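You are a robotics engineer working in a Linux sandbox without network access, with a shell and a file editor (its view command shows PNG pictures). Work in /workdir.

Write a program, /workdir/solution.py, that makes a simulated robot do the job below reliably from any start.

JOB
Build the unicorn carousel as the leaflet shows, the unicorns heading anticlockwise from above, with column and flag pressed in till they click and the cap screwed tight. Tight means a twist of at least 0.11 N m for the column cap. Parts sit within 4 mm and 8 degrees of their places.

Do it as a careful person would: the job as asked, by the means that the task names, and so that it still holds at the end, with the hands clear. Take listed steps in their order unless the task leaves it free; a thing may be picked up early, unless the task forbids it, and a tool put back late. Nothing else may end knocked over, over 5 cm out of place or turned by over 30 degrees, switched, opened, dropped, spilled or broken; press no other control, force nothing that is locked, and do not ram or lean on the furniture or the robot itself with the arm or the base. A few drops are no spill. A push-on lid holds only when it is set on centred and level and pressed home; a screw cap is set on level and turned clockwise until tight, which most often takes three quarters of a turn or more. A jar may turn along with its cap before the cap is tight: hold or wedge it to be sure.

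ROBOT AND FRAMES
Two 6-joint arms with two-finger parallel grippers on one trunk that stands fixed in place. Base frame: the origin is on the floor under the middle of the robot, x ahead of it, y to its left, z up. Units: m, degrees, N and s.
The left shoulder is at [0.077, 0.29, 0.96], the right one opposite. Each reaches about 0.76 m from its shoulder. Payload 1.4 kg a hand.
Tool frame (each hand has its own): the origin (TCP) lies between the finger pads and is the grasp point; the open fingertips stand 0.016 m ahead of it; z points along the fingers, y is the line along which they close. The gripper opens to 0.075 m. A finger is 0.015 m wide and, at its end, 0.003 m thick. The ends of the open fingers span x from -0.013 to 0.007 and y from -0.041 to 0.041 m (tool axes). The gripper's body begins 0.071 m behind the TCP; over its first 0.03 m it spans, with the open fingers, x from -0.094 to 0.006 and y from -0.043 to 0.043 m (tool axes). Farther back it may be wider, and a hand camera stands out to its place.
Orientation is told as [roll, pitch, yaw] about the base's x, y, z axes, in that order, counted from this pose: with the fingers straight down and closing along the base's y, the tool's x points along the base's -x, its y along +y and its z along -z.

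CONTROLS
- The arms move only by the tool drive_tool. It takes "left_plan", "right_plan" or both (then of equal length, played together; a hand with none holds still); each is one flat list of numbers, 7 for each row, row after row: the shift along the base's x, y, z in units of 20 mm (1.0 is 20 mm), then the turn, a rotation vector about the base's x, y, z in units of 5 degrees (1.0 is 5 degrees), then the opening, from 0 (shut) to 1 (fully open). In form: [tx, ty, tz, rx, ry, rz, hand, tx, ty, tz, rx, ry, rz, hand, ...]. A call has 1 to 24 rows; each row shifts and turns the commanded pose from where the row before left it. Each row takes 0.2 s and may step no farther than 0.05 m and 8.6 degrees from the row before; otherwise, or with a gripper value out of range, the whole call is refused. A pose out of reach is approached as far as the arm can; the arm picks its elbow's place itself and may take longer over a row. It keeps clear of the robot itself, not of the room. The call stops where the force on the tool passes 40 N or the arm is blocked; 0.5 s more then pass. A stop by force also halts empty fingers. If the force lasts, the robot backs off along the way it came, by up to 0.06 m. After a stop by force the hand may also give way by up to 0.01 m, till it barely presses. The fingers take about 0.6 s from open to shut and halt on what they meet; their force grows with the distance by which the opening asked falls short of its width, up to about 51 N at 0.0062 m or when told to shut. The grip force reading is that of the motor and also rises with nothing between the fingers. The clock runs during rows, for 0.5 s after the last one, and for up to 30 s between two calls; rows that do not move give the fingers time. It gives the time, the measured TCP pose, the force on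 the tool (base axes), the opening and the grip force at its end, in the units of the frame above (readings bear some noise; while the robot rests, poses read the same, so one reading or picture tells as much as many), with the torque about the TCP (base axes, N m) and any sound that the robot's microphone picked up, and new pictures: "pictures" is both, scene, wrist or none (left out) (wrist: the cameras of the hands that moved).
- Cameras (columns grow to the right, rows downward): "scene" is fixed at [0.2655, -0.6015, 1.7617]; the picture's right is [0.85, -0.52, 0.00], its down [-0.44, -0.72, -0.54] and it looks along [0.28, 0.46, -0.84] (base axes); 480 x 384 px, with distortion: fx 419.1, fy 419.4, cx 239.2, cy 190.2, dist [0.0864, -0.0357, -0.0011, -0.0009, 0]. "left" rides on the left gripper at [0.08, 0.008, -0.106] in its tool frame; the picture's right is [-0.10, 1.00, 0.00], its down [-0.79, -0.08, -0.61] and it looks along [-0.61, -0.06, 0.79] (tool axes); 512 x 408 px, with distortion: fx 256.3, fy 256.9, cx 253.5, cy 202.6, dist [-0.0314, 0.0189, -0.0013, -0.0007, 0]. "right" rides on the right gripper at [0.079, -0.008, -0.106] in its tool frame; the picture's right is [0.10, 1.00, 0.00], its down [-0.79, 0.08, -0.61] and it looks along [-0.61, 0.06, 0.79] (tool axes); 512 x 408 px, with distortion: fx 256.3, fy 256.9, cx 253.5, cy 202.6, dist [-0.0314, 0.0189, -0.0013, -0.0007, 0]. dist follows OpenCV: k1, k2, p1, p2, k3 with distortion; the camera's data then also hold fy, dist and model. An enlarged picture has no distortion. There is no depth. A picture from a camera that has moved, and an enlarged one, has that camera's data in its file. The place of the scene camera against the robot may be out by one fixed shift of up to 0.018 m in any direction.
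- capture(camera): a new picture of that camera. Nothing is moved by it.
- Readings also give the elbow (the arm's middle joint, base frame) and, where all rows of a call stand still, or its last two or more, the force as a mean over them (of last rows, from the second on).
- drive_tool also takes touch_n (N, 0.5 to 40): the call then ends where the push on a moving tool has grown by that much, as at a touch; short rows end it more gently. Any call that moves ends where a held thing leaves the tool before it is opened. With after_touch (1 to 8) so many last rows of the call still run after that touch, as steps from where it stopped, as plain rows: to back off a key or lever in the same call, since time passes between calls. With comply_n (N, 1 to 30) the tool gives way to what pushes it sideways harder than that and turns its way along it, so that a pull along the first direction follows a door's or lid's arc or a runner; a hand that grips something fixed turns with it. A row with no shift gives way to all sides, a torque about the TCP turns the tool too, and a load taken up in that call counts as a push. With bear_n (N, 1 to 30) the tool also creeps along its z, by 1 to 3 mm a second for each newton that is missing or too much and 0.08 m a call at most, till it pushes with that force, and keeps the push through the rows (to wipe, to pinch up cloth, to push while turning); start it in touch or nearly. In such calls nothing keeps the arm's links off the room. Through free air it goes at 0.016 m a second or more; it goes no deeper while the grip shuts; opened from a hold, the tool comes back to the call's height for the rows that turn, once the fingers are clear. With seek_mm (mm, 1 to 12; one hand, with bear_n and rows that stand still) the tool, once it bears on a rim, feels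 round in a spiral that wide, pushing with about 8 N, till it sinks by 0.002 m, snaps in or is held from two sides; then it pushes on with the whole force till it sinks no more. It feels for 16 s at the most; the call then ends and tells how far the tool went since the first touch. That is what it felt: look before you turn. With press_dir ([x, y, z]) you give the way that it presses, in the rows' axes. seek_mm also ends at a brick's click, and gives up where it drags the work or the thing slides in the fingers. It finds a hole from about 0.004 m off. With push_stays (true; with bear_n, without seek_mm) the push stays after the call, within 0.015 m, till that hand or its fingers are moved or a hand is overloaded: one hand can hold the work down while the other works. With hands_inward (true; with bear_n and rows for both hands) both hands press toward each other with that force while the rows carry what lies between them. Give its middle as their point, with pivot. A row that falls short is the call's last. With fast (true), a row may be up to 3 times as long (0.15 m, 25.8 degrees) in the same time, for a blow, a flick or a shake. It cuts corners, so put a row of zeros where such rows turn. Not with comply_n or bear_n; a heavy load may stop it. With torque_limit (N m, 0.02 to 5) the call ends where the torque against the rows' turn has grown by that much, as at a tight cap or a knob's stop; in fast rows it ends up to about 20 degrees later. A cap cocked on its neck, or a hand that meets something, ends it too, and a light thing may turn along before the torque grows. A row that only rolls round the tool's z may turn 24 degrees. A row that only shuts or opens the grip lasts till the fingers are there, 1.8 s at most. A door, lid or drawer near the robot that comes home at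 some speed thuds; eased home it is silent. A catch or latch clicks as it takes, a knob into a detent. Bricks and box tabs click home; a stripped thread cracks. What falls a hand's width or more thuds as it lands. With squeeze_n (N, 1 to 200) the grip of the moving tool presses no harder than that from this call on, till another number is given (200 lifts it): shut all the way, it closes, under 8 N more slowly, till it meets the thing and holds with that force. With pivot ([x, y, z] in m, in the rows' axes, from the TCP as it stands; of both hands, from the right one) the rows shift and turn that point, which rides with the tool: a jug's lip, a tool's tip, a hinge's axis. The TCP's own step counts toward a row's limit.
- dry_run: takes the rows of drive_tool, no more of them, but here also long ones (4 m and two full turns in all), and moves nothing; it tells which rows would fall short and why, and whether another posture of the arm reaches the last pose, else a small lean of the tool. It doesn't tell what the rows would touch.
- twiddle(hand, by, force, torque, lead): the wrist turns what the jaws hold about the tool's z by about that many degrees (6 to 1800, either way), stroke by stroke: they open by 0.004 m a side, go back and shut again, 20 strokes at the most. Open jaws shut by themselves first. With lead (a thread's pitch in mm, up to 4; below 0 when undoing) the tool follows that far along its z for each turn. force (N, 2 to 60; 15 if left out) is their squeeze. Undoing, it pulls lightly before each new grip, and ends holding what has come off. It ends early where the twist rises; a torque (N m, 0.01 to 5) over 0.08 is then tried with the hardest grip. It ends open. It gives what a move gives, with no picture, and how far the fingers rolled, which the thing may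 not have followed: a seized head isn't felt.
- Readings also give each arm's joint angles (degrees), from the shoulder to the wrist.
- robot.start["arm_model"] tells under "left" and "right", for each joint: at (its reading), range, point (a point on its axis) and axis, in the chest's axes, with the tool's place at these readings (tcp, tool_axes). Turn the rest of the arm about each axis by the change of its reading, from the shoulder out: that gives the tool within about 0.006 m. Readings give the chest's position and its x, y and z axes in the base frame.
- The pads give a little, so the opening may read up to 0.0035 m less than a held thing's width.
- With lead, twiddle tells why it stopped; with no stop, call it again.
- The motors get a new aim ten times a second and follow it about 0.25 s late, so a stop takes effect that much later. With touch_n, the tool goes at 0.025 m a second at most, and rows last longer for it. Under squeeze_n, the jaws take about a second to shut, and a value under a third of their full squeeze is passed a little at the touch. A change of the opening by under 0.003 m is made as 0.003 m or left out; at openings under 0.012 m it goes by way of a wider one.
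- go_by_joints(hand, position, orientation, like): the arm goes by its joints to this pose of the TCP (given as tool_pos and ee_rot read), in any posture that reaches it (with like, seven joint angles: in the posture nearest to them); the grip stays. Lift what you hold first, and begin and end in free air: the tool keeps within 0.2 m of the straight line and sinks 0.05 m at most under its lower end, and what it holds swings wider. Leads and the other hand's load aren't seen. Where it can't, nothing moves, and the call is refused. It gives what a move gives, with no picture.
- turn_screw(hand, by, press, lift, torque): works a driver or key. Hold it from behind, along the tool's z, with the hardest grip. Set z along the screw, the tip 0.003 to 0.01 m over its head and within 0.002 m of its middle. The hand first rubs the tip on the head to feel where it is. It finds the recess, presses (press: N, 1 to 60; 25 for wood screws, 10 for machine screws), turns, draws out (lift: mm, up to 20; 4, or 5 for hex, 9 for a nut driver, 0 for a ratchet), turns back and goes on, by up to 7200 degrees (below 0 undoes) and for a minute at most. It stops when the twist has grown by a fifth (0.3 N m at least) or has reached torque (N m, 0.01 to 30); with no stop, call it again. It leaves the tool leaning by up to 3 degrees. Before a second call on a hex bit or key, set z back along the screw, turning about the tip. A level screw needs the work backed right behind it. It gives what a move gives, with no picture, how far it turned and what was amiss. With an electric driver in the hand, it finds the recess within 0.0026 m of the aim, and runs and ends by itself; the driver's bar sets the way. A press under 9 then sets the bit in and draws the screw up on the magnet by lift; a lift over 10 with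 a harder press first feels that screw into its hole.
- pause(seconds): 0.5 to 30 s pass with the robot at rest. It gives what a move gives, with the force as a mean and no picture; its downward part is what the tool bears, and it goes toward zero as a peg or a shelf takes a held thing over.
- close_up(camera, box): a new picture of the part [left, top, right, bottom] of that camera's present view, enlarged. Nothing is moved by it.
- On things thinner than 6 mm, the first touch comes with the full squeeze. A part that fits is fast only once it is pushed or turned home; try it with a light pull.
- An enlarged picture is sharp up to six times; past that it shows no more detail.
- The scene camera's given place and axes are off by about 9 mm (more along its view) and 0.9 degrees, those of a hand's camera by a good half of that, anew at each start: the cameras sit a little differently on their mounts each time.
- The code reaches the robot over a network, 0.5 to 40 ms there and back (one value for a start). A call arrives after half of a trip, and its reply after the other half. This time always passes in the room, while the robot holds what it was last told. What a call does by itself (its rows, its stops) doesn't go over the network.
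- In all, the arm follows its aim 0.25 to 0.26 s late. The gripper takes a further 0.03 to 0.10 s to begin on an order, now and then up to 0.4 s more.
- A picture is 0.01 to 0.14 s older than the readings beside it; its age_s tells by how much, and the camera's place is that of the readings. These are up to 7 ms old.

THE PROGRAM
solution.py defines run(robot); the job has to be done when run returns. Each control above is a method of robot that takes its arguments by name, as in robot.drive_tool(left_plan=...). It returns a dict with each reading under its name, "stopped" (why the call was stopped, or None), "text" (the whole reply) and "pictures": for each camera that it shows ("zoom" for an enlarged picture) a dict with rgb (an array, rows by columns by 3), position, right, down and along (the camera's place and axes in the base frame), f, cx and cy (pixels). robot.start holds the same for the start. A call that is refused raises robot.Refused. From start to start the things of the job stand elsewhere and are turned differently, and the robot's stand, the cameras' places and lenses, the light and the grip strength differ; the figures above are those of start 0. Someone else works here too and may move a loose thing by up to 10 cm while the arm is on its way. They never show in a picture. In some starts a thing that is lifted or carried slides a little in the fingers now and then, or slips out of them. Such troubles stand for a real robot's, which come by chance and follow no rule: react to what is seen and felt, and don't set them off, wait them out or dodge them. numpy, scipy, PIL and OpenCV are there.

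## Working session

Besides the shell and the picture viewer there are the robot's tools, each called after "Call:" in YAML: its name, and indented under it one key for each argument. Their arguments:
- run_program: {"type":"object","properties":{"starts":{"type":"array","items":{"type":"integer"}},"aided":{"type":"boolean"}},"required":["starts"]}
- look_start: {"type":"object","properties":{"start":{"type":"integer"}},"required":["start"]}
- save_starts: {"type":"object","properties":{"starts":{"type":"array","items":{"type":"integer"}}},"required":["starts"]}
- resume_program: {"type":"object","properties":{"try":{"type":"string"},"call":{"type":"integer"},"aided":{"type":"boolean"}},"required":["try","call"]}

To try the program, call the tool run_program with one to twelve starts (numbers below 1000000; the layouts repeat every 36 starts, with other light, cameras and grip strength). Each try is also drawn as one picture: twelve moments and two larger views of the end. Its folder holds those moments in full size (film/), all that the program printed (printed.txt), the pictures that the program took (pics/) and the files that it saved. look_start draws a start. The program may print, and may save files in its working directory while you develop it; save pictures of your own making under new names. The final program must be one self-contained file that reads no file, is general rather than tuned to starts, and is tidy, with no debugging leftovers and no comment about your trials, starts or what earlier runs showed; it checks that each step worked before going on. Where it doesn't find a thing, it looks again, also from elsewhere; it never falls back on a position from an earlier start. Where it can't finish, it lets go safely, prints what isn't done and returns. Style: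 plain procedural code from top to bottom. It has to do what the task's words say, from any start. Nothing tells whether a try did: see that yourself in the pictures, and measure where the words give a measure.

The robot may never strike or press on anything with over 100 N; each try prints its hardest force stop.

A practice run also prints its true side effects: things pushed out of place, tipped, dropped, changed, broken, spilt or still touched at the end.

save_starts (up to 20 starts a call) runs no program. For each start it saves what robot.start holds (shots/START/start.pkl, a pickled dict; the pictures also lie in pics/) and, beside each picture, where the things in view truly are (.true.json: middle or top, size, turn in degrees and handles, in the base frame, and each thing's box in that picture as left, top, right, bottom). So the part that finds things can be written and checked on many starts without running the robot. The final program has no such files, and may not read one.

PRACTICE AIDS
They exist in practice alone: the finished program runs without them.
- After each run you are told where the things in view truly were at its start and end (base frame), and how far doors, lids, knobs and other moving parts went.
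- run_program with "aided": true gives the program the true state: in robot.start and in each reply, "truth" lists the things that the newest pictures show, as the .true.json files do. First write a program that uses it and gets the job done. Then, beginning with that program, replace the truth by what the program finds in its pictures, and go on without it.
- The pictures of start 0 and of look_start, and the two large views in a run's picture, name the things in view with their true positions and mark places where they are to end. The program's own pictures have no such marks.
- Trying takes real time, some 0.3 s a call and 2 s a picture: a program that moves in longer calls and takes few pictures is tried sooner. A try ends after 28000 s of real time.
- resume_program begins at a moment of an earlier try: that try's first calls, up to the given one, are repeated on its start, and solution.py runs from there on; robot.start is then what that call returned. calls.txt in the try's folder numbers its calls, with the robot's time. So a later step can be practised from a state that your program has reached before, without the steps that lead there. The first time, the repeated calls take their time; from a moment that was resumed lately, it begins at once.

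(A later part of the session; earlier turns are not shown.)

```bash
cd /workdir && cat src/80_handling.py
```

```text
# ------------------------------------------------------------------------------- handling parts

ROUGH = gauge_for(1.2, 2)


def approach(arm, tool, opening, squeeze):
    """Bring the open hand to a short way from a pose among things, and give that place."""
    ready = way_out(arm, tool, opening, WORLD["things"])
    if ready is None:
        raise Trouble(f"no room for the {arm['side']} hand")
    set_jaws(arm, opening, squeeze_n=squeeze)
    travel(arm, solve_joints(arm["root"], ready))
    return ready


def draw_back(arm, obstacles):
    away = way_out(arm, tool_now(arm), arm["opening"], obstacles)
    glide(arm, shift(z=0.03) @ tool_now(arm) if away is None else away)


def grip(thing, plan):
    """Go to a part, check in a picture that it is still there, and grip it."""
    arm, before = plan["arm"], thing["pose"]
    park(other(arm))
    ready = approach(arm, before @ plan["hold"], plan["opening"], HOLDS[thing["kind"]][3])
    picture = snap(arm, middle_of(thing), thing["shape"]["radius"] + 0.02)
    share = refine(thing, [picture], [before], 5 * MM, (2.5, 3))
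    colours = colour_share([picture], thing)
    lay_down(thing, [picture])
    say("take", thing["kind"], arm["side"], f"share {share:.2f} colours {colours:.2f}", md(difference(thing["pose"], before)))  #D
    if share < 0.45 or colours < 0.15 or share + colours < 0.8:
        thing.update(pose=before, sure=False)
        raise Trouble(f"the {thing['kind']} is not where it was")
    tool = thing["pose"] @ plan["hold"]
    ready = shift(*(tool - before @ plan["hold"])[:3, 3]) @ ready
    if abs(carry(inv(ready), tool_now(arm)[:3, 3])[1]) > 1.5 * MM:
        glide(arm, ready)
    glide(arm, tool)
    settle(arm, tool, np.zeros(3), ROUGH, 2)
    set_jaws(arm, 0)
    if thing["kind"] in UNICORNS and arm["width"] < 11 * MM:
        say("  squashed", mm(arm["width"]))  #D
        set_jaws(arm, plan["opening"])                    # squashed foam would not go on its pole
        set_jaws(arm, 10.5 * MM)
    say("  width", mm(arm["width"]), WORLD["reply"][arm["side"] + "_gripper_force"], md(difference(tool_now(arm), tool)))  #D
    arm.update(held=thing, grip=inv(plan["hold"]), taken=(thing["pose"], plan["hold"]))
    check_grip(arm)
    return arm


def take(thing, plan):
    """Grip a part and lift it; if it lies under the deck's rim, it is drawn out first."""
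    arm, deck = grip(thing, plan), things_of("deck")[0]
    tool, spheres = thing["pose"] @ plan["hold"], moved_balls(thing["pose"], thing["shape"]["balls"])
    ways = (spheres[:, :3] - deck["pose"][:3, 3]) * [1, 1, 0]
    depths = (0.08 + spheres[:, 3] - norm(ways, axis=1)) * (spheres[:, 2] < deck["pose"][2, 3])
    if deck["placed"] and depths.max() > 0:
        tool = shift(*unit(ways[depths.argmax()]) * depths.max() + MM * UP) @ tool
        say("drawn out", mm(depths.max()))  #D
        glide(arm, tool)
    glide(arm, shift(z=LIFT) @ tool)
    check_grip(arm)


def holds_well(arm):
    width = HOLDS[arm["held"]["kind"]][0]
    return 0.8 * width - 2.5 < arm["width"] / MM < width + 2


def check_grip(arm):
    if not holds_well(arm):
        raise Trouble(f"the hand is not holding the {arm['held']['kind']} properly")


def let_go(arm, thing):
    """Open the hand and draw it back from a thing."""
    width = max(HOLDS[thing["kind"]][0] * MM, arm["width"])
    arm["held"], thing["squash"] = None, np.eye(4)
    openings = np.minimum(width + np.array([14, 10, 6]) * MM, JAW)
    free = gaps(moved_balls(tool_now(arm), hand_balls(openings)), all_but(thing))
    set_jaws(arm, openings[np.argmax(np.minimum(free, 2.5 * MM))])
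    draw_back(arm, WORLD["things"])


def set_down(arm, target):
    """Lay the held part on the table."""
    thing, tool = arm["held"], target @ inv(arm["grip"])
    travel(arm, solve_joints(arm["root"], shift(z=LIFT) @ tool))
    check_grip(arm)
    glide(arm, shift(z=-2 * MM) @ tool, learn=False)
    thing["pose"] = target
    let_go(arm, thing)


def shove(thing):
    """Push or rake a part that cannot be gripped where it lies."""
    arm, start, end, sink = plan_shove(thing)
    park(other(arm))
    approach(arm, start, 0.0, 10)
    glide(arm, start)
    settle(arm, start, 14 * MM * UP, ROUGH, 2)
    follow(arm, line(arm, shift(z=-sink) @ start, end), 0.005, False)
    thing["pose"] = shift(*0.6 * (end - start)[:2, 3]) @ thing["pose"]
    draw_back(arm, all_but(thing))
    set_jaws(arm, 0.04)


def rearrange(thing, goal):
    """Set a part down in one of the goal's poses; if it cannot be taken, give it a push."""
    plan = plan_transfer(thing, goal)
    if plan:
        take(thing, plan)
        set_down(plan["arm"], plan["target"])
    else:
        shove(thing)


def stand_up(unicorn):
    """Take a unicorn that lies on its side by its chest and tail, and set it on its feet."""
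    kind, places = unicorn["kind"], free_places(unicorn, 4000)
    unicorn["kind"] = "fallen unicorn"
    try:
        plan = fetch(unicorn, anywhere(places[lean(places) < DEG]))
        set_down(plan["arm"], plan["target"])
    except Trouble:
        free_hands()
        raise
    finally:
        unicorn["kind"] = kind


def fetch(thing, goal):
    """Take a part so that it can go to its goal; if need be, lay it down better first."""
    for _ in range(5):
        plan = plan_transfer(thing, goal)
        if plan:
            take(thing, plan)
            return plan
        if thing["kind"] in UNICORNS and lean(thing["pose"]) > 45 * DEG:
            stand_up(thing)
        else:
            rearrange(thing, stopover(thing, goal))
        locate(thing)
    raise Trouble(f"the {thing['kind']} cannot be taken")


def carousel():
    """The base and all that has been put on it, each after its carrier."""
    return things_of("base") + WORLD["built"]


def attach(thing, job):
    yaw = bearing((inv(job["carrier"]["pose"] @ job["seat"]) @ thing["pose"])[:3, 0])
    thing.update(carrier=job["carrier"], placed=True, sure=True, lean=np.eye(4),
                 seat=job["seat"] @ turn(Z, yaw * (job["kind"] != "pole")))
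    WORLD["built"].append(thing)
    ride(carousel()[:-1])


def ride(fitted=()):
    """Put the models of the carousel's parts on their seats, except those that were just fitted."""
    for thing in carousel()[1:]:
        if not any(thing is one for one in fitted):
            thing["pose"] = thing["carrier"]["pose"] @ thing["seat"] @ thing["lean"]


def spin_model(angle):
    deck = things_of("deck")[0]
    deck.update(seat=deck["seat"] @ turn(Z, angle), pose=deck["pose"] @ turn(Z, angle))
    ride([deck])


def find_poles(pictures, span):
    """Find how far the deck has spun, up to span degrees, and how each pole leans in its hole.

    A pole is taken to stand as before unless the pictures clearly say otherwise.
    """
    deck = things_of("deck")[0]
    spins = np.arange(-span, span + 1)
    tilts = lattice(*[np.linspace(-5, 5, 17) * DEG] * 2)
    tilts = tilts[norm(tilts, axis=1) < 5.1 * DEG]
    leans = shift(z=6 * MM) @ turn(X, tilts[:, 0]) @ turn(Y, tilts[:, 1]) @ shift(z=-6 * MM)
    totals, poles = -1.5 * np.minimum(abs(spins), 3), []
    for hole in np.array(HOLES) * MM:
        foot = deck["pose"] @ shift(*hole)
        moves = shift(*(carry(deck["pose"] @ turn(Z, spins * DEG), np.r_[hole, 0]) - foot[:3, 3]).T)
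        standing_in = [pole for pole in riders(deck, "pole") if norm(pole["seat"][:2, 3] - hole) < MM]
        for picture in pictures if not standing_in else ():
            totals += rod_scores(picture, {"shape": SHAPES["hole"], "pose": foot}, moves)
        for pole in standing_in:
            options = np.r_[leans, pole["lean"][None]]
            motions = moves[:, None] @ deck["pose"] @ pole["seat"] @ options @ inv(pole["pose"])
            scores = sum(rod_scores(picture, one, motions) for picture in pictures
                         for one in [pole] + riders(pole, *STRAWS))
            change = norm(difference(options, pole["lean"])[:, 3:], axis=1) / DEG
            scores -= 2 * change + 2 * np.minimum(change, 1)
            totals += scores.max(1)
            poles.append((pole, options[scores.argmax(1)]))
    for pole, best in poles:
        pole["lean"] = best[totals.argmax()]
    if abs(spins[totals.argmax()]) > 1.5: say("  spin found", spins[totals.argmax()], np.round(np.sort(totals)[[-1, -2, -5, 0]]))  #D
    spin_model(spins[totals.argmax()] * DEG)


def rod_scores(picture, thing, motions):
    """How much of a round thing's outline, filled with its colour, shows after each motion."""
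    local, _, normals = (drawn if thing["shape"]["paint"] else projected)(picture, thing)
    maps, poses = edge_maps(picture), motions @ thing["pose"]

    def indices(points):
        spots = np.round(pixels(picture, carry(poses, points))).astype(int) + SLIDE
        x, y = np.moveaxis(spots.clip(0, np.array(maps.shape[:0:-1]) - 1), -1, 0)
        return y, x

    edges = maps[(directions(normals), *indices(local))]
    if not thing["shape"]["paint"]:
        return edges.sum(-1)
    colour = np.pad(coloured(picture, thing["shape"]["paint"][-1][0], 0.1)
                    * uncovered(picture, picture["loads"] * thing["placed"], False), SLIDE)
    return np.sum((0.25 + edges) * colour[indices(local * UP)], -1)


def riders(carrier, *kinds):
    return [thing for thing in carousel()[1:] if thing["carrier"] is carrier and thing["kind"] in kinds]


def scene_for(thing, point):
    """The middle and radius of what has to be seen while a part's mouth is at a point."""
    base = carousel()[0]["pose"]
    if thing["kind"] == "canopy":
        return carry(base, 0.11 * UP), 0.14
    if things_of("canopy")[0]["placed"]:
        return carry(base, 0.195 * UP), 0.075
    return point + 0.35 * (carry(base, 0.04 * UP) - point), 0.1


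def watch(arm, thing, point, sweep):
    """Bring the other hand's camera to where it sees a point from another side than this one's.

    The canopy hides its place, so it is watched from low down, with all of the carousel.
    """
    watcher, (centre, radius) = other(arm), scene_for(thing, point)
    obstacles = WORLD["things"] + [one for joints in [*sweep, None] for one in arm_things(arm, joints)]
    around = np.vstack([carry(one["pose"], one["shape"]["corners"]) for one in carousel() + [thing]])
    around = RANDOM.choice(around[norm(around - centre, axis=1) < max(radius, 0.09)], 40)
    if thing["kind"] == "canopy":
        point, elevation, aims = centre, 0.2, [(0.09, (0.25, 0.45), (0, 30))] * 2
    else:
        elevation, aims = 0.5, [(size, (0.17, 0.38), (10, 65)) for size in (0.04, 0.07)]
    postures = np.vstack([viewpoints(watcher, point, *one, obstacles) for one in aims])
    blinds = [] if thing["kind"] == "canopy" else all_but(thing)
    heights = (0.002, -0.02, -0.05) if thing["kind"] in STRAWS + UNICORNS else (0.002,)
    rings = point + np.vstack([circle(0.008, height, 8) for height in heights])
    mouth = sightlines(watcher, postures, rings, blinds)[0].mean(1)
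    rest = sightlines(watcher, postures, around, [])[0].mean(1)
    ways = carry(tool_pose(watcher["root"], postures), watcher["mount"][:3, 3]) - point
    own = carry(tool_now(arm), arm["mount"][:3, 3]) - point
    across = abs(np.sin(bearing(ways) - bearing(own)))
    costs = (-3 * mouth - 4 * rest - 2.5 * across + 3 * norm(ways, axis=1)
             + 1.5 * abs(unit(ways)[:, 2] - elevation) + 0.1 * effort(watcher, postures))
    i = go_to_one(watcher, postures, costs)
    say("watch", f"seen {mouth[i]:.2f} {rest[i]:.2f} across {across[i]:.2f}", mm(ways[i]))  #D


def carousel_beliefs(parts, home, doubt):
    """That the base is within doubt mm of its home and that the other parts are on their seats."""
    return [near(parts[0], (doubt, doubt, 1.5), (0.3, 0.3, 0.1), home)] + [
        near(one, *LOOSENESS.get(one["kind"], (0.25, 0.5)), one["seat"] @ one["lean"], one["carrier"])
        for one in parts[1:]]


def find_axle(pictures):
    """Fit the parts on the carousel's axis and give them.

    The last picture finds them. Then the first one's camera is taken to be right, so that all
    comes out in its arm's own frame. If no outlines fit, their colours have to be in place.
    """
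    axle = [one for one in carousel() if one["kind"] in ANCHORS]
    base, camera, home = axle[0], pictures[-1]["pose"], axle[0]["home"]
    base["pose"] = home
    ride()
    best = (0.5, [one["pose"] for one in axle + pictures], home)
    for attempt, doubt in enumerate((8, 0, 12, 0, 16, 20, 24)):
        jitter = RANDOM.normal(0, attempt > 1, 6) * np.r_[[2 * MM] * 3, DEG, DEG, 0]
        base["pose"], pictures[-1]["pose"] = nudged(home, jitter), camera
        ride()
        fit(pictures[-1:], [(axle, doubt * MM)], carousel_beliefs(axle, home, max(doubt / 2 - 1, 3)))
        fit(pictures, [(axle, 5 * MM * (doubt > 0))], carousel_beliefs(axle, home, max(doubt / 4 - 1, 1))
            + [near(picture, 2, 0.4) for picture in pictures[1:]])
        say("  axle", f"{share_of(axle, 0):.2f} {share_of(axle, -1):.2f}", sum(one["points"] for one in axle), "base", md(difference(base["pose"], home)), "cam", md(difference(pictures[-1]["pose"], camera)), "deck", dg(difference(axle[1]["pose"], base["pose"])[3:5]) if axle[1:] else "")  #D
        if share_of(axle) > best[0]:
            shown = doubt > 12 or share_of(axle[:2], 0) > 0.5
            best = (share_of(axle), [one["pose"] for one in axle + pictures],
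                    shift(*base["pose"][:2, 3], TABLE) if shown else home)
        if best[0] > 0.7 - 0.03 * attempt:
            break
    for one, pose in zip(axle + pictures, best[1]):
        one["pose"] = pose
    base["home"] = best[2]
    ride(axle)
    if best[0] <= 0.5: say("  colours", *[f"{colour_share(pictures, one):.2f}" for one in axle])  #D
    if best[0] <= 0.5 and max(colour_share(pictures, one) for one in axle[:2]) < 0.6:
        raise Trouble("the carousel is not as it was")
    return axle


def look(arm, point, spread=(1, 1), span=9):
    """Fit the carousel and the held part, which may be off by spread, in both hands' pictures.

    The deck may have spun by span degrees.
    """
    thing = arm["held"]
    pictures = [snap(one, *scene_for(thing, point)) for one in (arm, other(arm))]
    looked(pictures, arm, thing, spread, span)  #D
    study(pictures, thing, spread, span)
    check_grip(arm)
    if share_of([thing]) < 0.5 or any(
            count > 15 and share < 0.7 and colour_share([picture], thing) < 0.35
            for picture, share, count in zip(pictures, thing["match"], thing["points"])):
        find_in_hand(arm, pictures)
    arm["grip"] = inv(tool_now(arm)) @ thing["pose"]


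def find_in_hand(arm, pictures):
    """Find the held part anew; it may have slid or swung between the pads."""
    thing, pads = arm["held"], tool_now(arm) @ shift(z=8 * MM)
    before, old = thing["pose"], share_of([thing])
    found = [(old + 0.5 * colour_share(pictures, thing) + 0.12, old, before)]
    x, z, swing = lattice(*[np.arange(-18, 19, 1.5)] * 2, np.arange(-24, 25, 3)).T
    motions = pads @ shift(x * MM, 0, z * MM) @ turn(Y, swing * DEG) @ inv(pads)
    scores = sum(np.log(2 + rod_scores(picture, thing, motions)) for picture in pictures)
    likely = np.argmax(scores - 0.008 * norm([x, z, swing], axis=0))
    for guesses, doubt in ((motions[[likely]], 2), (motions[(x == 0) & (z == 0)][::2], 12)):
        share = refine(thing, pictures, guesses @ before, doubt * MM, (6, 6))
        found.append((share + 0.5 * colour_share(pictures, thing) - (share < 0.5), share, thing["pose"]))
    _, share, thing["pose"] = max(found, key=lambda option: option[0])
    say("in hand", f"{old:.2f} -> {share:.2f}", md(difference(thing["pose"], before)))  #D
    if share < 0.3:
        raise Trouble(f"the {thing['kind']} is not to be seen in the hand")


def study(pictures, thing, spread, span):
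    cameras = [near(picture, 2, 0.4) for picture in pictures[1:]]
    group = find_axle(pictures)
    base, decks = group[0], group[1:2]
    poles = []
    if decks and not (thing and things_of("canopy")[0]["placed"]):
        find_poles(pictures, span)
        poles = riders(decks[0], "pole")
        straws = [one for pole in poles for one in riders(pole, *STRAWS)]
        group = group + poles + straws
    searches, beliefs = [(group, 0)], carousel_beliefs(group, base["home"], 1) + cameras
    if thing:
        was = thing["pose"]  #D
        searches.append(([thing], 2.5 * spread[0] * MM))
        beliefs.append(near(thing, *spread))
    fit(pictures, searches, beliefs)
    for deck in decks:
        spin = bearing((inv(base["pose"] @ deck["seat"]) @ deck["pose"])[:3, 0])
        deck["seat"] = deck["seat"] @ turn(Z, spin)
    for pole in poles:
        axis = (inv(pole["carrier"]["pose"] @ pole["seat"]) @ pole["pose"])[:3, 2]
        pole["lean"] = standing(6 * MM * UP, axis, (1, 0, 0)) @ shift(z=-6 * MM)
    ride(group)
    if thing: say("look", thing["kind"], thing["match"], thing["points"], md(difference(thing["pose"], was)))  #D
    if poles: say("  poles", *[f"{share_of([p]):.2f}{dg(difference(p['lean'], np.eye(4))[3:5]).round(1)}" for p in poles])  #D


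def target_for(job, thing, height):
    """Where a held part has to be at this height in its carrier's frame.

    Round parts keep their yaw. A leaning pole is met at its top and then stood upright.
    """
    carrier, way = job["carrier"], FITS[job["kind"]]
    place = job["seat"] @ shift(z=(height + way.mouth - way.seated) * MM)
    pose = carrier["pose"] @ inv(carrier["lean"]) @ place
    if height > way.meets - 10:
        pose[:3, 3] = (carrier["pose"] @ place)[:3, 3]
    yaw = 0.0 if "unicorn" in job["kind"] else bearing((inv(pose) @ thing["pose"])[:3, 0])
    return pose @ turn(Z, yaw) @ shift(z=-way.mouth * MM)


def mouth_of(thing, pose=None):
    return carry(thing["pose"] if pose is None else pose, FITS[thing["kind"]].mouth * MM * UP)


def bring(arm, job):
    """Carry the held part to above its place, and the other hand to where it can watch."""
    thing, goal = arm["held"], goal_for(job)
    park(other(arm))
    options = ways_to_put(arm, job["kind"], inv(arm["grip"])[None], np.zeros(1), goal, all_but(thing))
    if not options:
        raise Trouble(f"the {job['kind']} cannot be put on with this grip")
    tool = goal["poses"][options[0][1]] @ inv(arm["grip"])
    sweep = upward(arm, tool[None], np.linspace(goal["rise"], 0, 3))[0]
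    travel(arm, sweep[0])
    check_grip(arm)
    watch(arm, thing, mouth_of(thing, target_for(job, thing, FITS[job["kind"]].meets)), sweep)


def aim(arm, job, aside=(0, 0)):
    """Bring the held part's mouth to just above its carrier's, or to a place aside from that.

    Its last way down is to be made by the shoulder alone, whose arc is allowed for. Gives how far
    from the carrier's axis that arc will pass, as far as the pictures tell.
    """
    thing, way = arm["held"], FITS[job["kind"]]
    for attempt in range(6):
        target, point = target_for(job, thing, way.meets - 1), mouth_of(thing, arm["grip"])
        joints = solve_joints(arm["root"], shift(*aside) @ target @ inv(arm["grip"]))
        if np.isnan(joints).any():
            raise Trouble(f"the place of the {job['kind']} is out of reach")
        frames = link_frames(arm["root"], joints)
        arc = jacobian(frames, carry(frames[6], point))[:3, 1]
        gauge = gauge_for((0.62, 0.62, 1.3), (1, 1, 3 if job["kind"] in UNICORNS else 20),
                          arc[:2] / arc[2])
        joints[1] += 3.5 * MM / arc[2]
        goal = tool_pose(arm["root"], joints)
        error = difference(goal @ shift(*point), tool_now(arm) @ shift(*point))
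        say("aim", attempt, md(error))  #D
        if attempt == 5 or attempt and abs(gauge @ error).max() < 1.2 + 0.15 * attempt:
            return aside - error[:2] + error[2] * arc[:2] / arc[2]
        if norm(error[:3]) > 6 * MM:
            glide(arm, shift(z=2 * MM) @ goal)
        settle(arm, goal, point, gauge, 5)
        say("  settled", md(difference(goal @ shift(*point), tool_now(arm) @ shift(*point))))  #D
        look(arm, mouth_of(thing, target))


def offset_of(job, thing, height):
    """Where a part's mouth is, in mm, from where it ought to be at a height."""
    target = target_for(job, thing, height)
    return (mouth_of(thing) - mouth_of(thing, target)) @ target[:3, :3] / MM


def is_engaged(job, thing):
    offset = offset_of(job, thing, FITS[job["kind"]].meets)
    return offset[2] < -2.6 and norm(offset[:2]) < 4.2


def engage(arm, job):
    """Get the held part started on its carrier. If it stops on the chamfer, it is steered in.

    After a miss, the next aim allows for how the part drifted on its way down.
    """
    thing, meets, drift = arm["held"], FITS[job["kind"]].meets, np.zeros(2)
    for _ in range(6):
        aimed = aim(arm, job, -drift)
        for depth in (4, 6, 7):
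            (plunge if depth < 7 else lower)(arm, job, meets - depth)
            look(arm, mouth_of(thing), (1, 2))
            offset = offset_of(job, thing, meets)
            if depth < 7:
                landed = (mouth_of(thing) - mouth_of(thing, target_for(job, thing, meets - 1)))[:2]
            say("engage", offset, *(["aimed", radial(arm, aimed), "landed", radial(arm, landed)] if depth < 7 else []))  #D
            if is_engaged(job, thing):
                return
            if norm(offset[:2]) > 2.2 or (depth > 4 and offset[2] > -0.8):
                break
        drift += 0.6 * (np.clip(landed - aimed, -1.5 * MM, 1.5 * MM) - drift)
        glide(arm, shift(z=(7 - offset[2]) * MM) @ tool_now(arm))
        look(arm, mouth_of(thing), (2, 3))
    raise Trouble(f"the {job['kind']} does not go on")


def height_of(job, thing):
    """How high a part is in its carrier's frame, in mm."""
    return carry(inv(job["carrier"]["pose"]), thing["pose"][:3, 3])[2] / MM


def plunge(arm, job, height):
    """Lower the held part to a height in its carrier's mouth with the shoulder alone."""
    thing, way = arm["held"], np.array([0, 1, 0, 0, 0, 0])
    for _ in range(3):
        joints, reach = posture(arm), norm((thing["pose"][:3, 3] - arm["root"][:3, 3])[:2])
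        angle = (height_of(job, thing) - height) * MM / reach
        drive(arm, [np.where(way, command_for(arm, joints + way * angle * part, way), arm["command"])
                    for part in (0, 0.3, 0.55, 0.8, 1)])
        say("plunge", f"{height_of(job, arm['held']) - FITS[job['kind']].meets:.1f}", dg(posture(arm) - joints), arm["wrench"])  #D
        if height_of(job, thing) < FITS[job["kind"]].meets + 1.2:
            return
        learn_lag(arm, way)


def lower(arm, job, height, force=0.0):
    """Slide the held part down to a height on its carrier, leaning on it with a force."""
    thing = arm["held"]
    target = target_for(job, thing, height)
    start, end = tool_now(arm), target @ inv(arm["grip"])
    step = difference(end, start)
    count = int(norm(step[:3]) / (5 * MM)) + 3
    path = solve_joints(arm["root"], np.array([nudged(start, step * part)
                                               for part in np.linspace(0, 1, count + 1)]))
    if leeway(path).min() < -3.5 * DEG:
        raise Trouble("the way down is out of reach")
    rows = [command_for(arm, joints, way) for joints, way in zip(path[1:], ways_along(path))]
    give = give_for(arm, path[-1], mouth_of(thing, arm["grip"]), -target[:3, 2])
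    drive(arm, [row + give * min(0.3 * k, force, 1) for k, row in enumerate(rows)]
          + [rows[-1] + give * force])
    say("lower", force, f"{height_of(job, thing) - height:.1f}", md(difference(thing["pose"], target)), arm["wrench"])  #D


def thread(arm, job):
    """Draw a straw or a unicorn a little way down its pole, so that the pole stands upright.

    It is to slide the rest of the way by itself; pushed, it would bind and tip the deck.
    """
    thing, height = arm["held"], FITS[job["kind"]].released
    lower(arm, job, height)
    for _ in range(3):
        look(arm, mouth_of(thing), (1, 2))
        offset = offset_of(job, thing, height)
        say("thread", offset)  #D
        if norm(offset[:2]) < 1.3:
            break
        settle(arm, target_for(job, thing, height + offset[2]) @ inv(arm["grip"]),
               mouth_of(thing, arm["grip"]), gauge_for((0.7, 0.7, 4), 1.5), 2)


def press(arm, point, force):
    """Press down with a point of the tool for a moment. A stop of the arm only ends that."""
    rest, give = arm["command"], give_for(arm, posture(arm), point, -force * UP)
    try:
        drive(arm, [rest + give * part for part in (0.2, 0.5, 0.8, 1, 1, 1, 1, 0.7, 0.4, 0.15, 0)])
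    except Stopped:
        pass
    say("press", force, dg(give), WORLD["clicked"], arm["wrench"])  #D


def seat(arm, job):
    """Push the held part home; the column and the flag have to click."""
    thing, way, clicks = arm["held"], FITS[job["kind"]], job["kind"] in CLICKING
    for force in way.forces:
        lower(arm, job, way.released, 1.5 if clicks else force)
        if clicks and not WORLD["clicked"]:
            press(arm, mouth_of(thing, arm["grip"]), force - 1.5)
        look(arm, mouth_of(thing), (2, 3))
        offset = offset_of(job, thing, way.released)
        say("seat", force, offset)  #D
        if WORLD["clicked"] if clicks else offset[2] < 2.5:
            return
    raise Trouble(f"the {job['kind']} does not go home")
```

```bash
cd /workdir && cat src/90_steps.py src/99_run.py src/65_views.py
```

```text
# ------------------------------------------------------------------------------------ the steps

def job_for(kind, carrier, hole=(0, 0), yaw=0.0):
    return {"kind": kind, "carrier": carrier,
            "seat": shift(*np.r_[hole, FITS[kind].seated] * MM) @ turn(Z, yaw)}


def offer(kind):
    """A loose part of this kind and, for each arm, grasps of it with their costs.

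    Grasps that it takes a stopover to get are among them, at a price.
    """
    loose = [thing for thing in things_of(kind) if not thing["placed"]]
    thing = min(loose, key=lambda thing: thing.get("failures", 0) + norm(middle_of(thing) - middle_of(carousel()[0])))
    holds, costs = [rows[:400] for rows in fitting_grasps(kind)]
    takes = [ways_to_take(arm, thing) for arm in WORLD["arms"]]
    return thing, [(arm, np.r_[own, holds], np.r_[own_costs, costs + 6])
                   for arm, (own, _, own_costs) in zip(WORLD["arms"], takes)]


def choose(jobs):
    """The job that is best done next, the part for it and the spin that the deck is to get first."""
    if "pole" not in (jobs[0]["kind"], jobs[0]["carrier"]["kind"]):
        return jobs[0], things_of(jobs[0]["kind"])[0], 0
    offers = {kind: offer(kind) for kind in sorted({job["kind"] for job in jobs})}
    best = (np.inf, 0, jobs[0])
    for spin in sorted(np.arange(-170, 181, 17.0) * DEG, key=abs):
        price = 1.5 * (spin != 0) + abs(spin) / (150 * DEG)
        if price + 1 > best[0]:
            break
        spin_model(spin)
        for job in jobs:
            thing, ways = offers[job["kind"]]
            for arm, holds, costs in ways:
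                for *_, cost in ways_to_put(arm, job["kind"], holds, costs, goal_for(job), all_but(thing), 1):
                    best = min(best, (cost + price, spin, job), key=lambda option: option[0])
        spin_model(-spin)
    say("choose", best[2]["kind"], f"{best[0]:.1f}", dg(best[1]))  #D
    return best[2], offers[best[2]["kind"]][0], best[1]


def put(job, thing):
    """Take a part, unless a hand has it already, set it on its carrier and let it go."""
    arm = holder_of(thing) or fetch(thing, goal_for(job))["arm"]
    thing["on its way"] = True
    bring(arm, job)
    say(arm["side"], dg(posture(arm)))  #D
    has_poles = any(pole["placed"] for pole in things_of("pole"))
    look(arm, mouth_of(thing), (3, 3), 21 if has_poles else 45)
    if job["kind"] == "canopy":
        aim(arm, job)
    else:
        engage(arm, job)
        (thread if job["carrier"]["kind"] == "pole" else seat)(arm, job)
    let_go(arm, thing)
    return arm


def holder_of(thing):
    return next((arm for arm in WORLD["arms"] if arm["held"] is thing), None)


def find_on_carrier(job, thing, pictures):
    """Look for a part that was let go at its seat, then higher up; tells whether it is there."""
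    way, scores = FITS[job["kind"]], []
    poses = [target_for(job, thing, height) for height in np.arange(way.seated, way.clear + 2, 2)]
    for thing["pose"] in poses:
        scores.append(colour_share(pictures, thing))
    for thing["pose"] in (poses[0], poses[np.argmax(scores)], poses[-1]):
        study(pictures, thing, (2, 4), 9)
        share, colours = share_of([thing]), colour_share(pictures, thing)
        say("ON", f"share {share:.2f} colours {colours:.2f} of {max(scores):.2f}", md(difference(thing["pose"], poses[0])))  #D
        if share > 0.4 and colours > max(0.2, 0.6 * max(scores)) and share + colours > 0.85:
            thing["sure"] = True
            return True
    return False


def is_home(job, thing):
    """Whether a part that was found on its carrier sits as it should."""
    offset = offset_of(job, thing, FITS[job["kind"]].seated)
    spin = difference(thing["pose"], target_for(job, thing, FITS[job["kind"]].seated))[5]
    return (norm(offset[:2]) < 3.5 and abs(offset[2]) < 2.8 and abs(spin) < 5.5 * DEG
            and (job["kind"] not in CLICKING or WORLD["clicked"]))


def correct(job, thing):
    """Grip a part that is stuck on its carrier, or sits askew, and help it home."""
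    way, height = FITS[job["kind"]], height_of(job, thing)
    plan = plan_transfer(thing, {"poses": target_for(job, thing, min(height, way.released))[None],
                                 "costs": np.zeros(1), "rise": 0.01})
    if plan is None:
        raise Trouble(f"the {job['kind']} is stuck out of reach")
    arm = grip(thing, plan)
    watch(arm, thing, mouth_of(thing), [])
    if height > way.meets - 2:
        glide(arm, shift(z=5 * MM) @ tool_now(arm))
        look(arm, mouth_of(thing), (3, 3))
        (aim if job["kind"] == "canopy" else engage)(arm, job)
    if way.forces:
        seat(arm, job)
    elif job["kind"] != "canopy" or height < way.meets - 2:
        lower(arm, job, max(way.seated + 1, min(height - 10, way.released)))
    let_go(arm, thing)
    return arm


def view_carousel(thing=None):
    """Pictures from two sides of the carousel, which may have been moved, taken by a free hand.

    A thing that may be sitting on it is taken to hide what is behind, if its colours show.
    """
    base, centre = carousel()[0], carry(carousel()[0]["pose"], 0.08 * UP)
    arm = min(WORLD["arms"], key=lambda arm: bool(arm["held"]) + norm(arm["stand"][:3, 3] - centre))
    park(other(arm))
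    points = carry(thing["pose"], thing["shape"]["corners"][::3]) if thing else centre + circle(0.06, 0, 8)
    postures = viewpoints(arm, centre, 0.13, (0.3, 0.48), (20, 50))
    pictures = [snap(arm, centre, 0.15) for _ in tour(arm, postures, points, all_but(thing), 2, 0.42)]
    if thing:
        thing["sure"] = colour_share(pictures, thing) > 0.5
    try:
        study(pictures, None, None, 45)
    except Trouble:
        home = base["home"]
        base["home"] = carousel_move(pictures) @ home
        try:
            study(pictures, None, None, 45)
        except Trouble:
            base["pose"] = base["home"] = home
            ride()
            raise
    return pictures


def carousel_move(pictures):
    """The shift over the table that lays the carousel's widest part best on its colours."""
    mark = [one for one in carousel() if one["kind"] in ("base", "deck", "canopy")][-1]
    moves = shift(*lattice(*[np.arange(-0.12, 0.121, 0.004)] * 2).T)
    for one in carousel():
        one["sure"] = False
    scores = support(pictures, evidence(pictures, mark), mark["shape"], moves @ mark["pose"]).sum(1)
    for one in carousel():
        one["sure"] = True
    say("carousel moved", mm(moves[scores.argmax()][:3, 3]))  #D
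    return moves[scores.argmax()]


def free_hands(job=None):
    """After a mishap, draw both hands back. A part that is still held well is lifted clear.

    One that is already on its carrier is let go instead: it might jam and lift that, too.
    """
    for arm in sorted(WORLD["arms"], key=lambda arm: -tool_now(arm)[2, 3]):
        thing = arm["held"]
        if thing and holds_well(arm) and job and not is_engaged(job, thing):
            near_by = norm(offset_of(job, thing, FITS[job["kind"]].seated)[:2]) < 25
            rise = (FITS[job["kind"]].clear + 14 - height_of(job, thing)) * MM if near_by else 0
            glide(arm, shift(z=max(rise, 0.01)) @ tool_now(arm))
        elif thing:
            let_go(arm, thing)
        elif room(arm, posture(arm)[None])[0] < 0.02:
            set_jaws(arm, max(arm["opening"], arm["width"] + 0.012))
            draw_back(arm, WORLD["things"])


def lay_aside(arm):
    """Set the held part down in a free place, or else where it was taken from."""
    thing, (place, hold) = arm["held"], arm["taken"]
    places = free_places(thing)
    options = ways_to_put(arm, thing["kind"], inv(arm["grip"])[None], np.zeros(1),
                          anywhere(places), all_but(thing), 1)
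    if options:
        place = places[options[0][1]]
    else:
        arm["grip"], place = inv(hold), shift(z=3 * MM) @ place
    park(other(arm))
    set_down(arm, place)
    thing["on its way"] = False


def recover(job, thing, regrip):
    """Find out where things are after a mishap; tells whether the part is on its carrier."""
    free_hands(job)
    if holder_of(thing) and regrip:
        lay_aside(holder_of(thing))
    if thing.get("on its way") and not holder_of(thing):
        last = thing["pose"]
        thing.update(pose=target_for(job, thing, FITS[job["kind"]].seated), sure=False)
        if find_on_carrier(job, thing, view_carousel(thing)):
            return True
        thing["pose"] = shift(z=TABLE + 0.02 - carry(last, thing["shape"]["middle"])[2]) @ last
    else:
        view_carousel()
    if not holder_of(thing):
        thing["on its way"] = False
        locate(thing)
    return False


def install(jobs):
    """Put on a part for each of these jobs and check it; after a mishap, try again."""
    while jobs:
        job, thing, spin = choose(jobs)
        way = FITS[job["kind"]]
        say("PUT", job["kind"], f"real {_tm.time() - _DBG['t0']:.0f}")  #D
        on_carrier, mishap = False, None
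        WORLD["clicked"] &= job["kind"] not in CLICKING
        for attempt in range(9):
            try:
                if mishap:
                    on_carrier, mishap = recover(job, thing, attempt % 3 != 1), None
                    if on_carrier and is_home(job, thing):
                        break
                    spin = 0 if on_carrier or holder_of(thing) else choose([job])[2]
                if spin:
                    spin_deck(spin)
                arm = (correct if on_carrier else put)(job, thing)
                thing["pose"] = target_for(job, thing, way.seated)
                pictures = [snap(one, *scene_for(thing, middle_of(thing))) for one in (arm, other(arm))]
                if find_on_carrier(job, thing, pictures) and is_home(job, thing):
                    break
                raise Trouble(f"the {job['kind']} is not in its place")
            except Trouble as trouble:
                mishap = trouble
                say("MISHAP", trouble)  #D
        else:
            raise mishap
        attach(thing, job)
        jobs = [one for one in jobs if one is not job]
        if _DBG.get("save"): save_world(f"w{len(WORLD['built']):02d}")  #D


def make_room():
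    """Move the parts that could not be taken beside the finished carousel farther off."""
    base = carousel()[0]["pose"]
    for thing in things_of(*STRAWS, "canopy", "cap", "crown", "flag"):
        finished = new_thing("carousel", base)
        cost = min(ways_to_take(arm, thing)[2].min(initial=np.inf) for arm in WORLD["arms"])
        WORLD["things"] = all_but(finished)
        say("room", thing["kind"], f"{cost:.1f}")  #D
        if cost > 4.5 and norm(middle_of(thing) - base[:3, 3]) < 0.25:
            places = free_places(thing)
            places = places[norm(places[:, :2, 3] - base[:2, 3], axis=1) > 0.24]
            try:
                plan = fetch(thing, anywhere(places))
                set_down(plan["arm"], plan["target"])
            except Trouble as trouble:
                say("MISHAP", trouble)  #D
                free_hands()
            locate(thing)


def tighten():
    for attempt in range(4):
        try:
            if attempt:
                free_hands()
                view_carousel()
            return screw_cap(attempt)
        except Trouble as trouble:
            mishap = trouble
            say("MISHAP", trouble)  #D
    raise mishap


def stand_poles():
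    deck = things_of("deck")[0]
    install([job_for("pole", deck, hole, 90 * DEG * (k + 1)) for k, hole in enumerate(HOLES)])


def thread_on_poles(*kinds):
    """One part on each pole, the kinds by turns, so that like ones stand opposite."""
    poles = sorted(things_of("pole"), key=lambda pole: bearing(pole["seat"][:3, 3]))
    install([job_for(kinds[k % 2], pole) for k, pole in enumerate(poles)])


def put_on(kind, carrier):
    install([job_for(kind, things_of(carrier)[0])])
STEPS = [("finding the parts", take_stock),
         ("making room", make_room),
         ("the bearing disc", put_on, "disc", "base"),
         ("the deck", put_on, "deck", "base"),
         ("the column", put_on, "column", "deck"),
         ("the poles", stand_poles),
         ("the straws", thread_on_poles, *STRAWS),
         ("the unicorns", thread_on_poles, *UNICORNS),
         ("the canopy", put_on, "canopy", "column"),
         ("the cap", put_on, "cap", "column"),
         ("screwing the cap tight", tighten),
         ("checking the unicorns' headings", check_headings),
         ("the crown", put_on, "crown", "column"),
         ("the flag", put_on, "flag", "cap"),
         ("checking the headings again", check_headings)]


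def leave():
    """Lay down what is still held and draw the arms back."""
    for arm in WORLD["arms"]:
        try:
            if arm["held"] and holds_well(arm):
                lay_aside(arm)
            free_hands()
            park(arm)
        except Trouble as trouble:
            print(f"The {arm['side']} arm stays where it is: {trouble}.")


def run(robot):
    WORLD.update(robot=robot, arms=[new_arm("left", 1, robot.start), new_arm("right", -1, robot.start)])
    take_readings(robot.start)
    first = resumed(robot)  #D
    for number, (_, step, *arguments) in enumerate(STEPS):
        if number < first: continue  #D
        try:
            step(*arguments)
            if _DBG.get("save"): save_world(f"s{number + 1:02d}")  #D
        except (Trouble, robot.Refused) as trouble:
            print(f"Stopped, because {trouble}. Not done:", ", ".join(name for name, *_ in STEPS[number:]))
            break
    else:
        print("The carousel is built.")
    leave()
    if _DBG.get("save"): save_world("end")  #D
# ---------------------------------------------------------------------------------------- views

def viewpoints(arm, aims, radius, distances, elevations, obstacles=None, count=5000):
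    """Random clear postures from which the hand's camera sees a ball round one of the aims."""
    lens = arm["lens"]
    spots = RANDOM.uniform(0, arm["size"], (1000, 2))
    sights = unit(np.insert((spots - [lens["cx"], lens["cy"]]) / lens["f"], 2, 1, axis=1))
    ranges = RANDOM.uniform(*distances, 1000)
    hand = moved_balls(inv(arm["mount"]), hand_balls(arm["width"])[:IN_VIEW])
    spare = np.arccos(sights @ unit(hand[:, :3]).T) - hand[:, 3] / norm(hand[:, :3], axis=1)
    rim = np.minimum(spots, arm["size"] - spots).min(1) / lens["f"] * sights[:, 2] ** 2
    spare = np.minimum(spare.min(1), rim) * ranges * (sights[:, 2] > 0.8)
    chosen = RANDOM.choice(np.flatnonzero(spare > min(radius, np.quantile(spare, 0.98))), count)
    centres = RANDOM.choice(np.reshape(aims, (-1, 3)), count)
    heading = bearing(centres - arm["root"][:3, 3]) + RANDOM.uniform(-110, 110, count) * DEG
    cameras = (hand_pose(heading, RANDOM.uniform(-35, 100, count) * DEG)
               @ turn(Z, RANDOM.uniform(-60, 60, count) * DEG) @ arm["mount"])
    along = np.einsum("nij,nj->ni", cameras[:, :3, :3], sights[chosen])
    cameras[:, :3, 3] = centres - along * ranges[chosen, None]
    joints = solve_joints(arm["root"], cameras @ inv(arm["mount"]))
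    elevation = np.arcsin(-along[:, 2]) / DEG
    good = (leeway(joints) > 3 * DEG) & (elevation > elevations[0]) & (elevation < elevations[1])
    joints = joints[good & (joints[:, 2] > 50 * DEG)][:250]     # a stretched arm is read badly
    return joints[room(arm, joints, obstacles) > 0.025]


def sightlines(arm, postures, points, things):
    """For each posture and point: whether the camera sees it, and the way from it to the camera."""
    cameras, lens = tool_pose(arm["root"], postures) @ arm["mount"], arm["lens"]
    local, eyes = carry(inv(cameras), points), cameras[:, :3, 3]
    spots = local[..., :2] / np.maximum(local[..., 2:], MM) * lens["f"] + [lens["cx"], lens["cy"]]
    seen = ((spots > 8) & (spots < arm["size"] - 8)).all(-1)
    own = moved_balls(inv(arm["mount"]), hand_balls(arm["width"])[:IN_VIEW])
    beside = arm_balls(other(arm), posture(other(arm)), other(arm)["width"])
    for row, eye, ahead in zip(seen, eyes, local):
        row[row] = ~(hidden_by_balls(own, ahead[row], np.zeros(3))
                     | hidden_by_balls(beside, points[row], eye))
    solid = [thing for thing in things if thing["kind"] != "unknown"]
    return seen & ~hidden_by_solids(solid, points, eyes), eyes[:, None] - points


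def tour(arm, postures, points, things, count, near_enough):
    """Visit postures that between them show the points well and from different sides."""
    seen, ways = sightlines(arm, postures, points, things)
    wanted = seen / np.maximum(norm(ways, axis=-1), near_enough) ** 3 * (0.3 + unit(ways)[..., 2])
    for _ in range(count):
        gain = wanted.sum(1) / (wanted.sum(1).max(initial=0) + 1e-9)
        i = go_to_one(arm, postures, 0.05 * effort(arm, postures) - gain)
        yield
        apart = norm(unit(ways) - unit(ways[i]), axis=-1)
        wanted = wanted * np.where(seen[i], 0.55 * np.minimum(apart, 0.9), 1)


def go_to_one(arm, postures, costs):
    """Travel to the cheapest of some postures that there is a way to."""
    for i in np.argsort(costs)[:4]:
        path = find_way(arm, postures[i])
        if path:
            follow(arm, path)
            return i
    raise Trouble(f"no posture for the {arm['side']} arm to go to")


def effort(arm, postures):
    return norm((postures - posture(arm)) * [1, 1, 1, 0.5, 0.5, 0.3], axis=-1)


def park(arm):
    """Draw the arm back to its own side; with a part in its hand, it stays above the table."""
    rest = np.array([15 * arm["sign"], -15, 90, 75, 0, 0]) * DEG
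    if arm["held"]:
        place = shift(max(WORLD["middle"][0] - 0.06, 0.36), 0.36 * arm["sign"], TABLE + 0.24)
        rest = solve_joints(arm["root"], place @ hand_pose(0.0, 35 * DEG))
    if effort(arm, rest) > 5 * DEG:
        travel(arm, rest)


# ---------------------------------------------------------------------------------- calibration

CALIBRATION_SPREAD = np.r_[[6 * MM] * 3, [DEG] * 3, [3 * MM] * 3, [0.5 * DEG] * 3,
                           0, [1.5 * DEG] * 5, [0.3] * 12]


def set_calibration(arm, values):
    values = values * CALIBRATION_SPREAD
    arm.update(root=arm["stand"] @ twist(values[:6]), mount=arm["given mount"] @ twist(values[6:12]),
               offset=values[12:18], sag=SAG * (1 + values[18:24]), play=PLAY * (1 + values[24:]))


def solve_calibration(base, views):
    """Fit both arms' errors and the base's place to the views; gives each view's misfit."""
    count = len(CALIBRATION_SPREAD)

    def misfits(values):
        base["pose"] = shift(*values[-2:] * 0.01, TABLE)
        errors = []
        for arm, own, part in zip(WORLD["arms"], views, values[:-2].reshape(2, count)):
            set_calibration(arm, part)
            if own:
                read, torques, slack, seen, weights, _ = map(np.array, zip(*own))
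                joints = read + arm["offset"] + arm["sag"] * torques - arm["play"] * slack
                error = difference(tool_pose(arm["root"], joints) @ arm["mount"] @ seen, base["pose"])
                errors.append(np.einsum("nij,nj->ni", weights, error))
        return np.concatenate(errors)

    first = np.r_[np.zeros(2 * count), base["pose"][:2, 3] / 0.01]
    result = least_squares(lambda values: np.r_[misfits(values).ravel(), values[:-2]], first,
                           method="lm", xtol=1e-4, ftol=1e-4)
    WORLD["calibration"] = result.x  #D
    return norm(misfits(result.x), axis=1)


def view_base(arm, base, doubt):
    """One sighting of the base for the calibration, or None."""
    picture = snap(arm, middle_of(base), 0.07 + doubt)
    trial = {**base, "original": base}
    for attempt in range(20):
        jitter = RANDOM.normal(0, min(attempt, 1), 6) * np.repeat([0.4 * doubt, 2.5 * DEG], 3)
        trial["pose"] = nudged(base["pose"], jitter * [1, 1, 1, 1, 1, 0])
        information = fit([picture], [([trial], doubt + 0.01)], [near(trial, 40, 10, base["pose"])])
        if trial["match"][0] > 0.7 and trial["points"][0] > 120:
            spread = inv(information) / 4 + np.diag(np.r_[[0.25 * MM] * 3, [0.06 * DEG] * 2, 1] ** 2)
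            return (arm["read"], weight_torques(arm["read"]), arm["slack"],
                    inv(picture["pose"]) @ trial["pose"], np.linalg.cholesky(inv(spread)).T,
                    table_grey(picture, trial))
    return None


def table_grey(picture, base):
    """The colour of the bare table round the base."""
    points, eye = carry(base["pose"], circle(80, 0, 60) * MM), picture["pose"][:3, 3]
    points = points[~hidden_by_things([base], points, eye)]
    return np.median(sample(picture["smooth"], pixels(picture, points)[None])[0], axis=0)


def calibrate(base):
    """Look at the base from many postures and learn how the arms and cameras truly stand."""
    views = [[], []]
    for arm, own in zip(WORLD["arms"], views):
        park(other(arm))
        been, missed = [posture(arm)], 0
        while len(own) < 9:
            postures = viewpoints(arm, middle_of(base), 0.07 if own else 0.085, (0.22, 0.45),
                                  (35 if own else 55, 85))
            apart = norm((postures[:, None] - np.array(been)) * [2, 1, 1, 1, 1, 0.6], axis=2).min(1)
            go_to_one(arm, postures, -apart if own else effort(arm, postures))
            been.append(posture(arm))
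            view = view_base(arm, base, 0.04 if len(own) < 2 else 0.015)
            missed += view is None
            if missed > 2 + len(own):
                return False
            if view:
                own.append(view)
                misfits = solve_calibration(base, views)
        arm["grey"] = np.median([view[-1] for view in own], axis=0)
        say("cal", arm["side"], missed, misfits.round(1), arm["grey"])  #D
    return misfits.max() < 10
```

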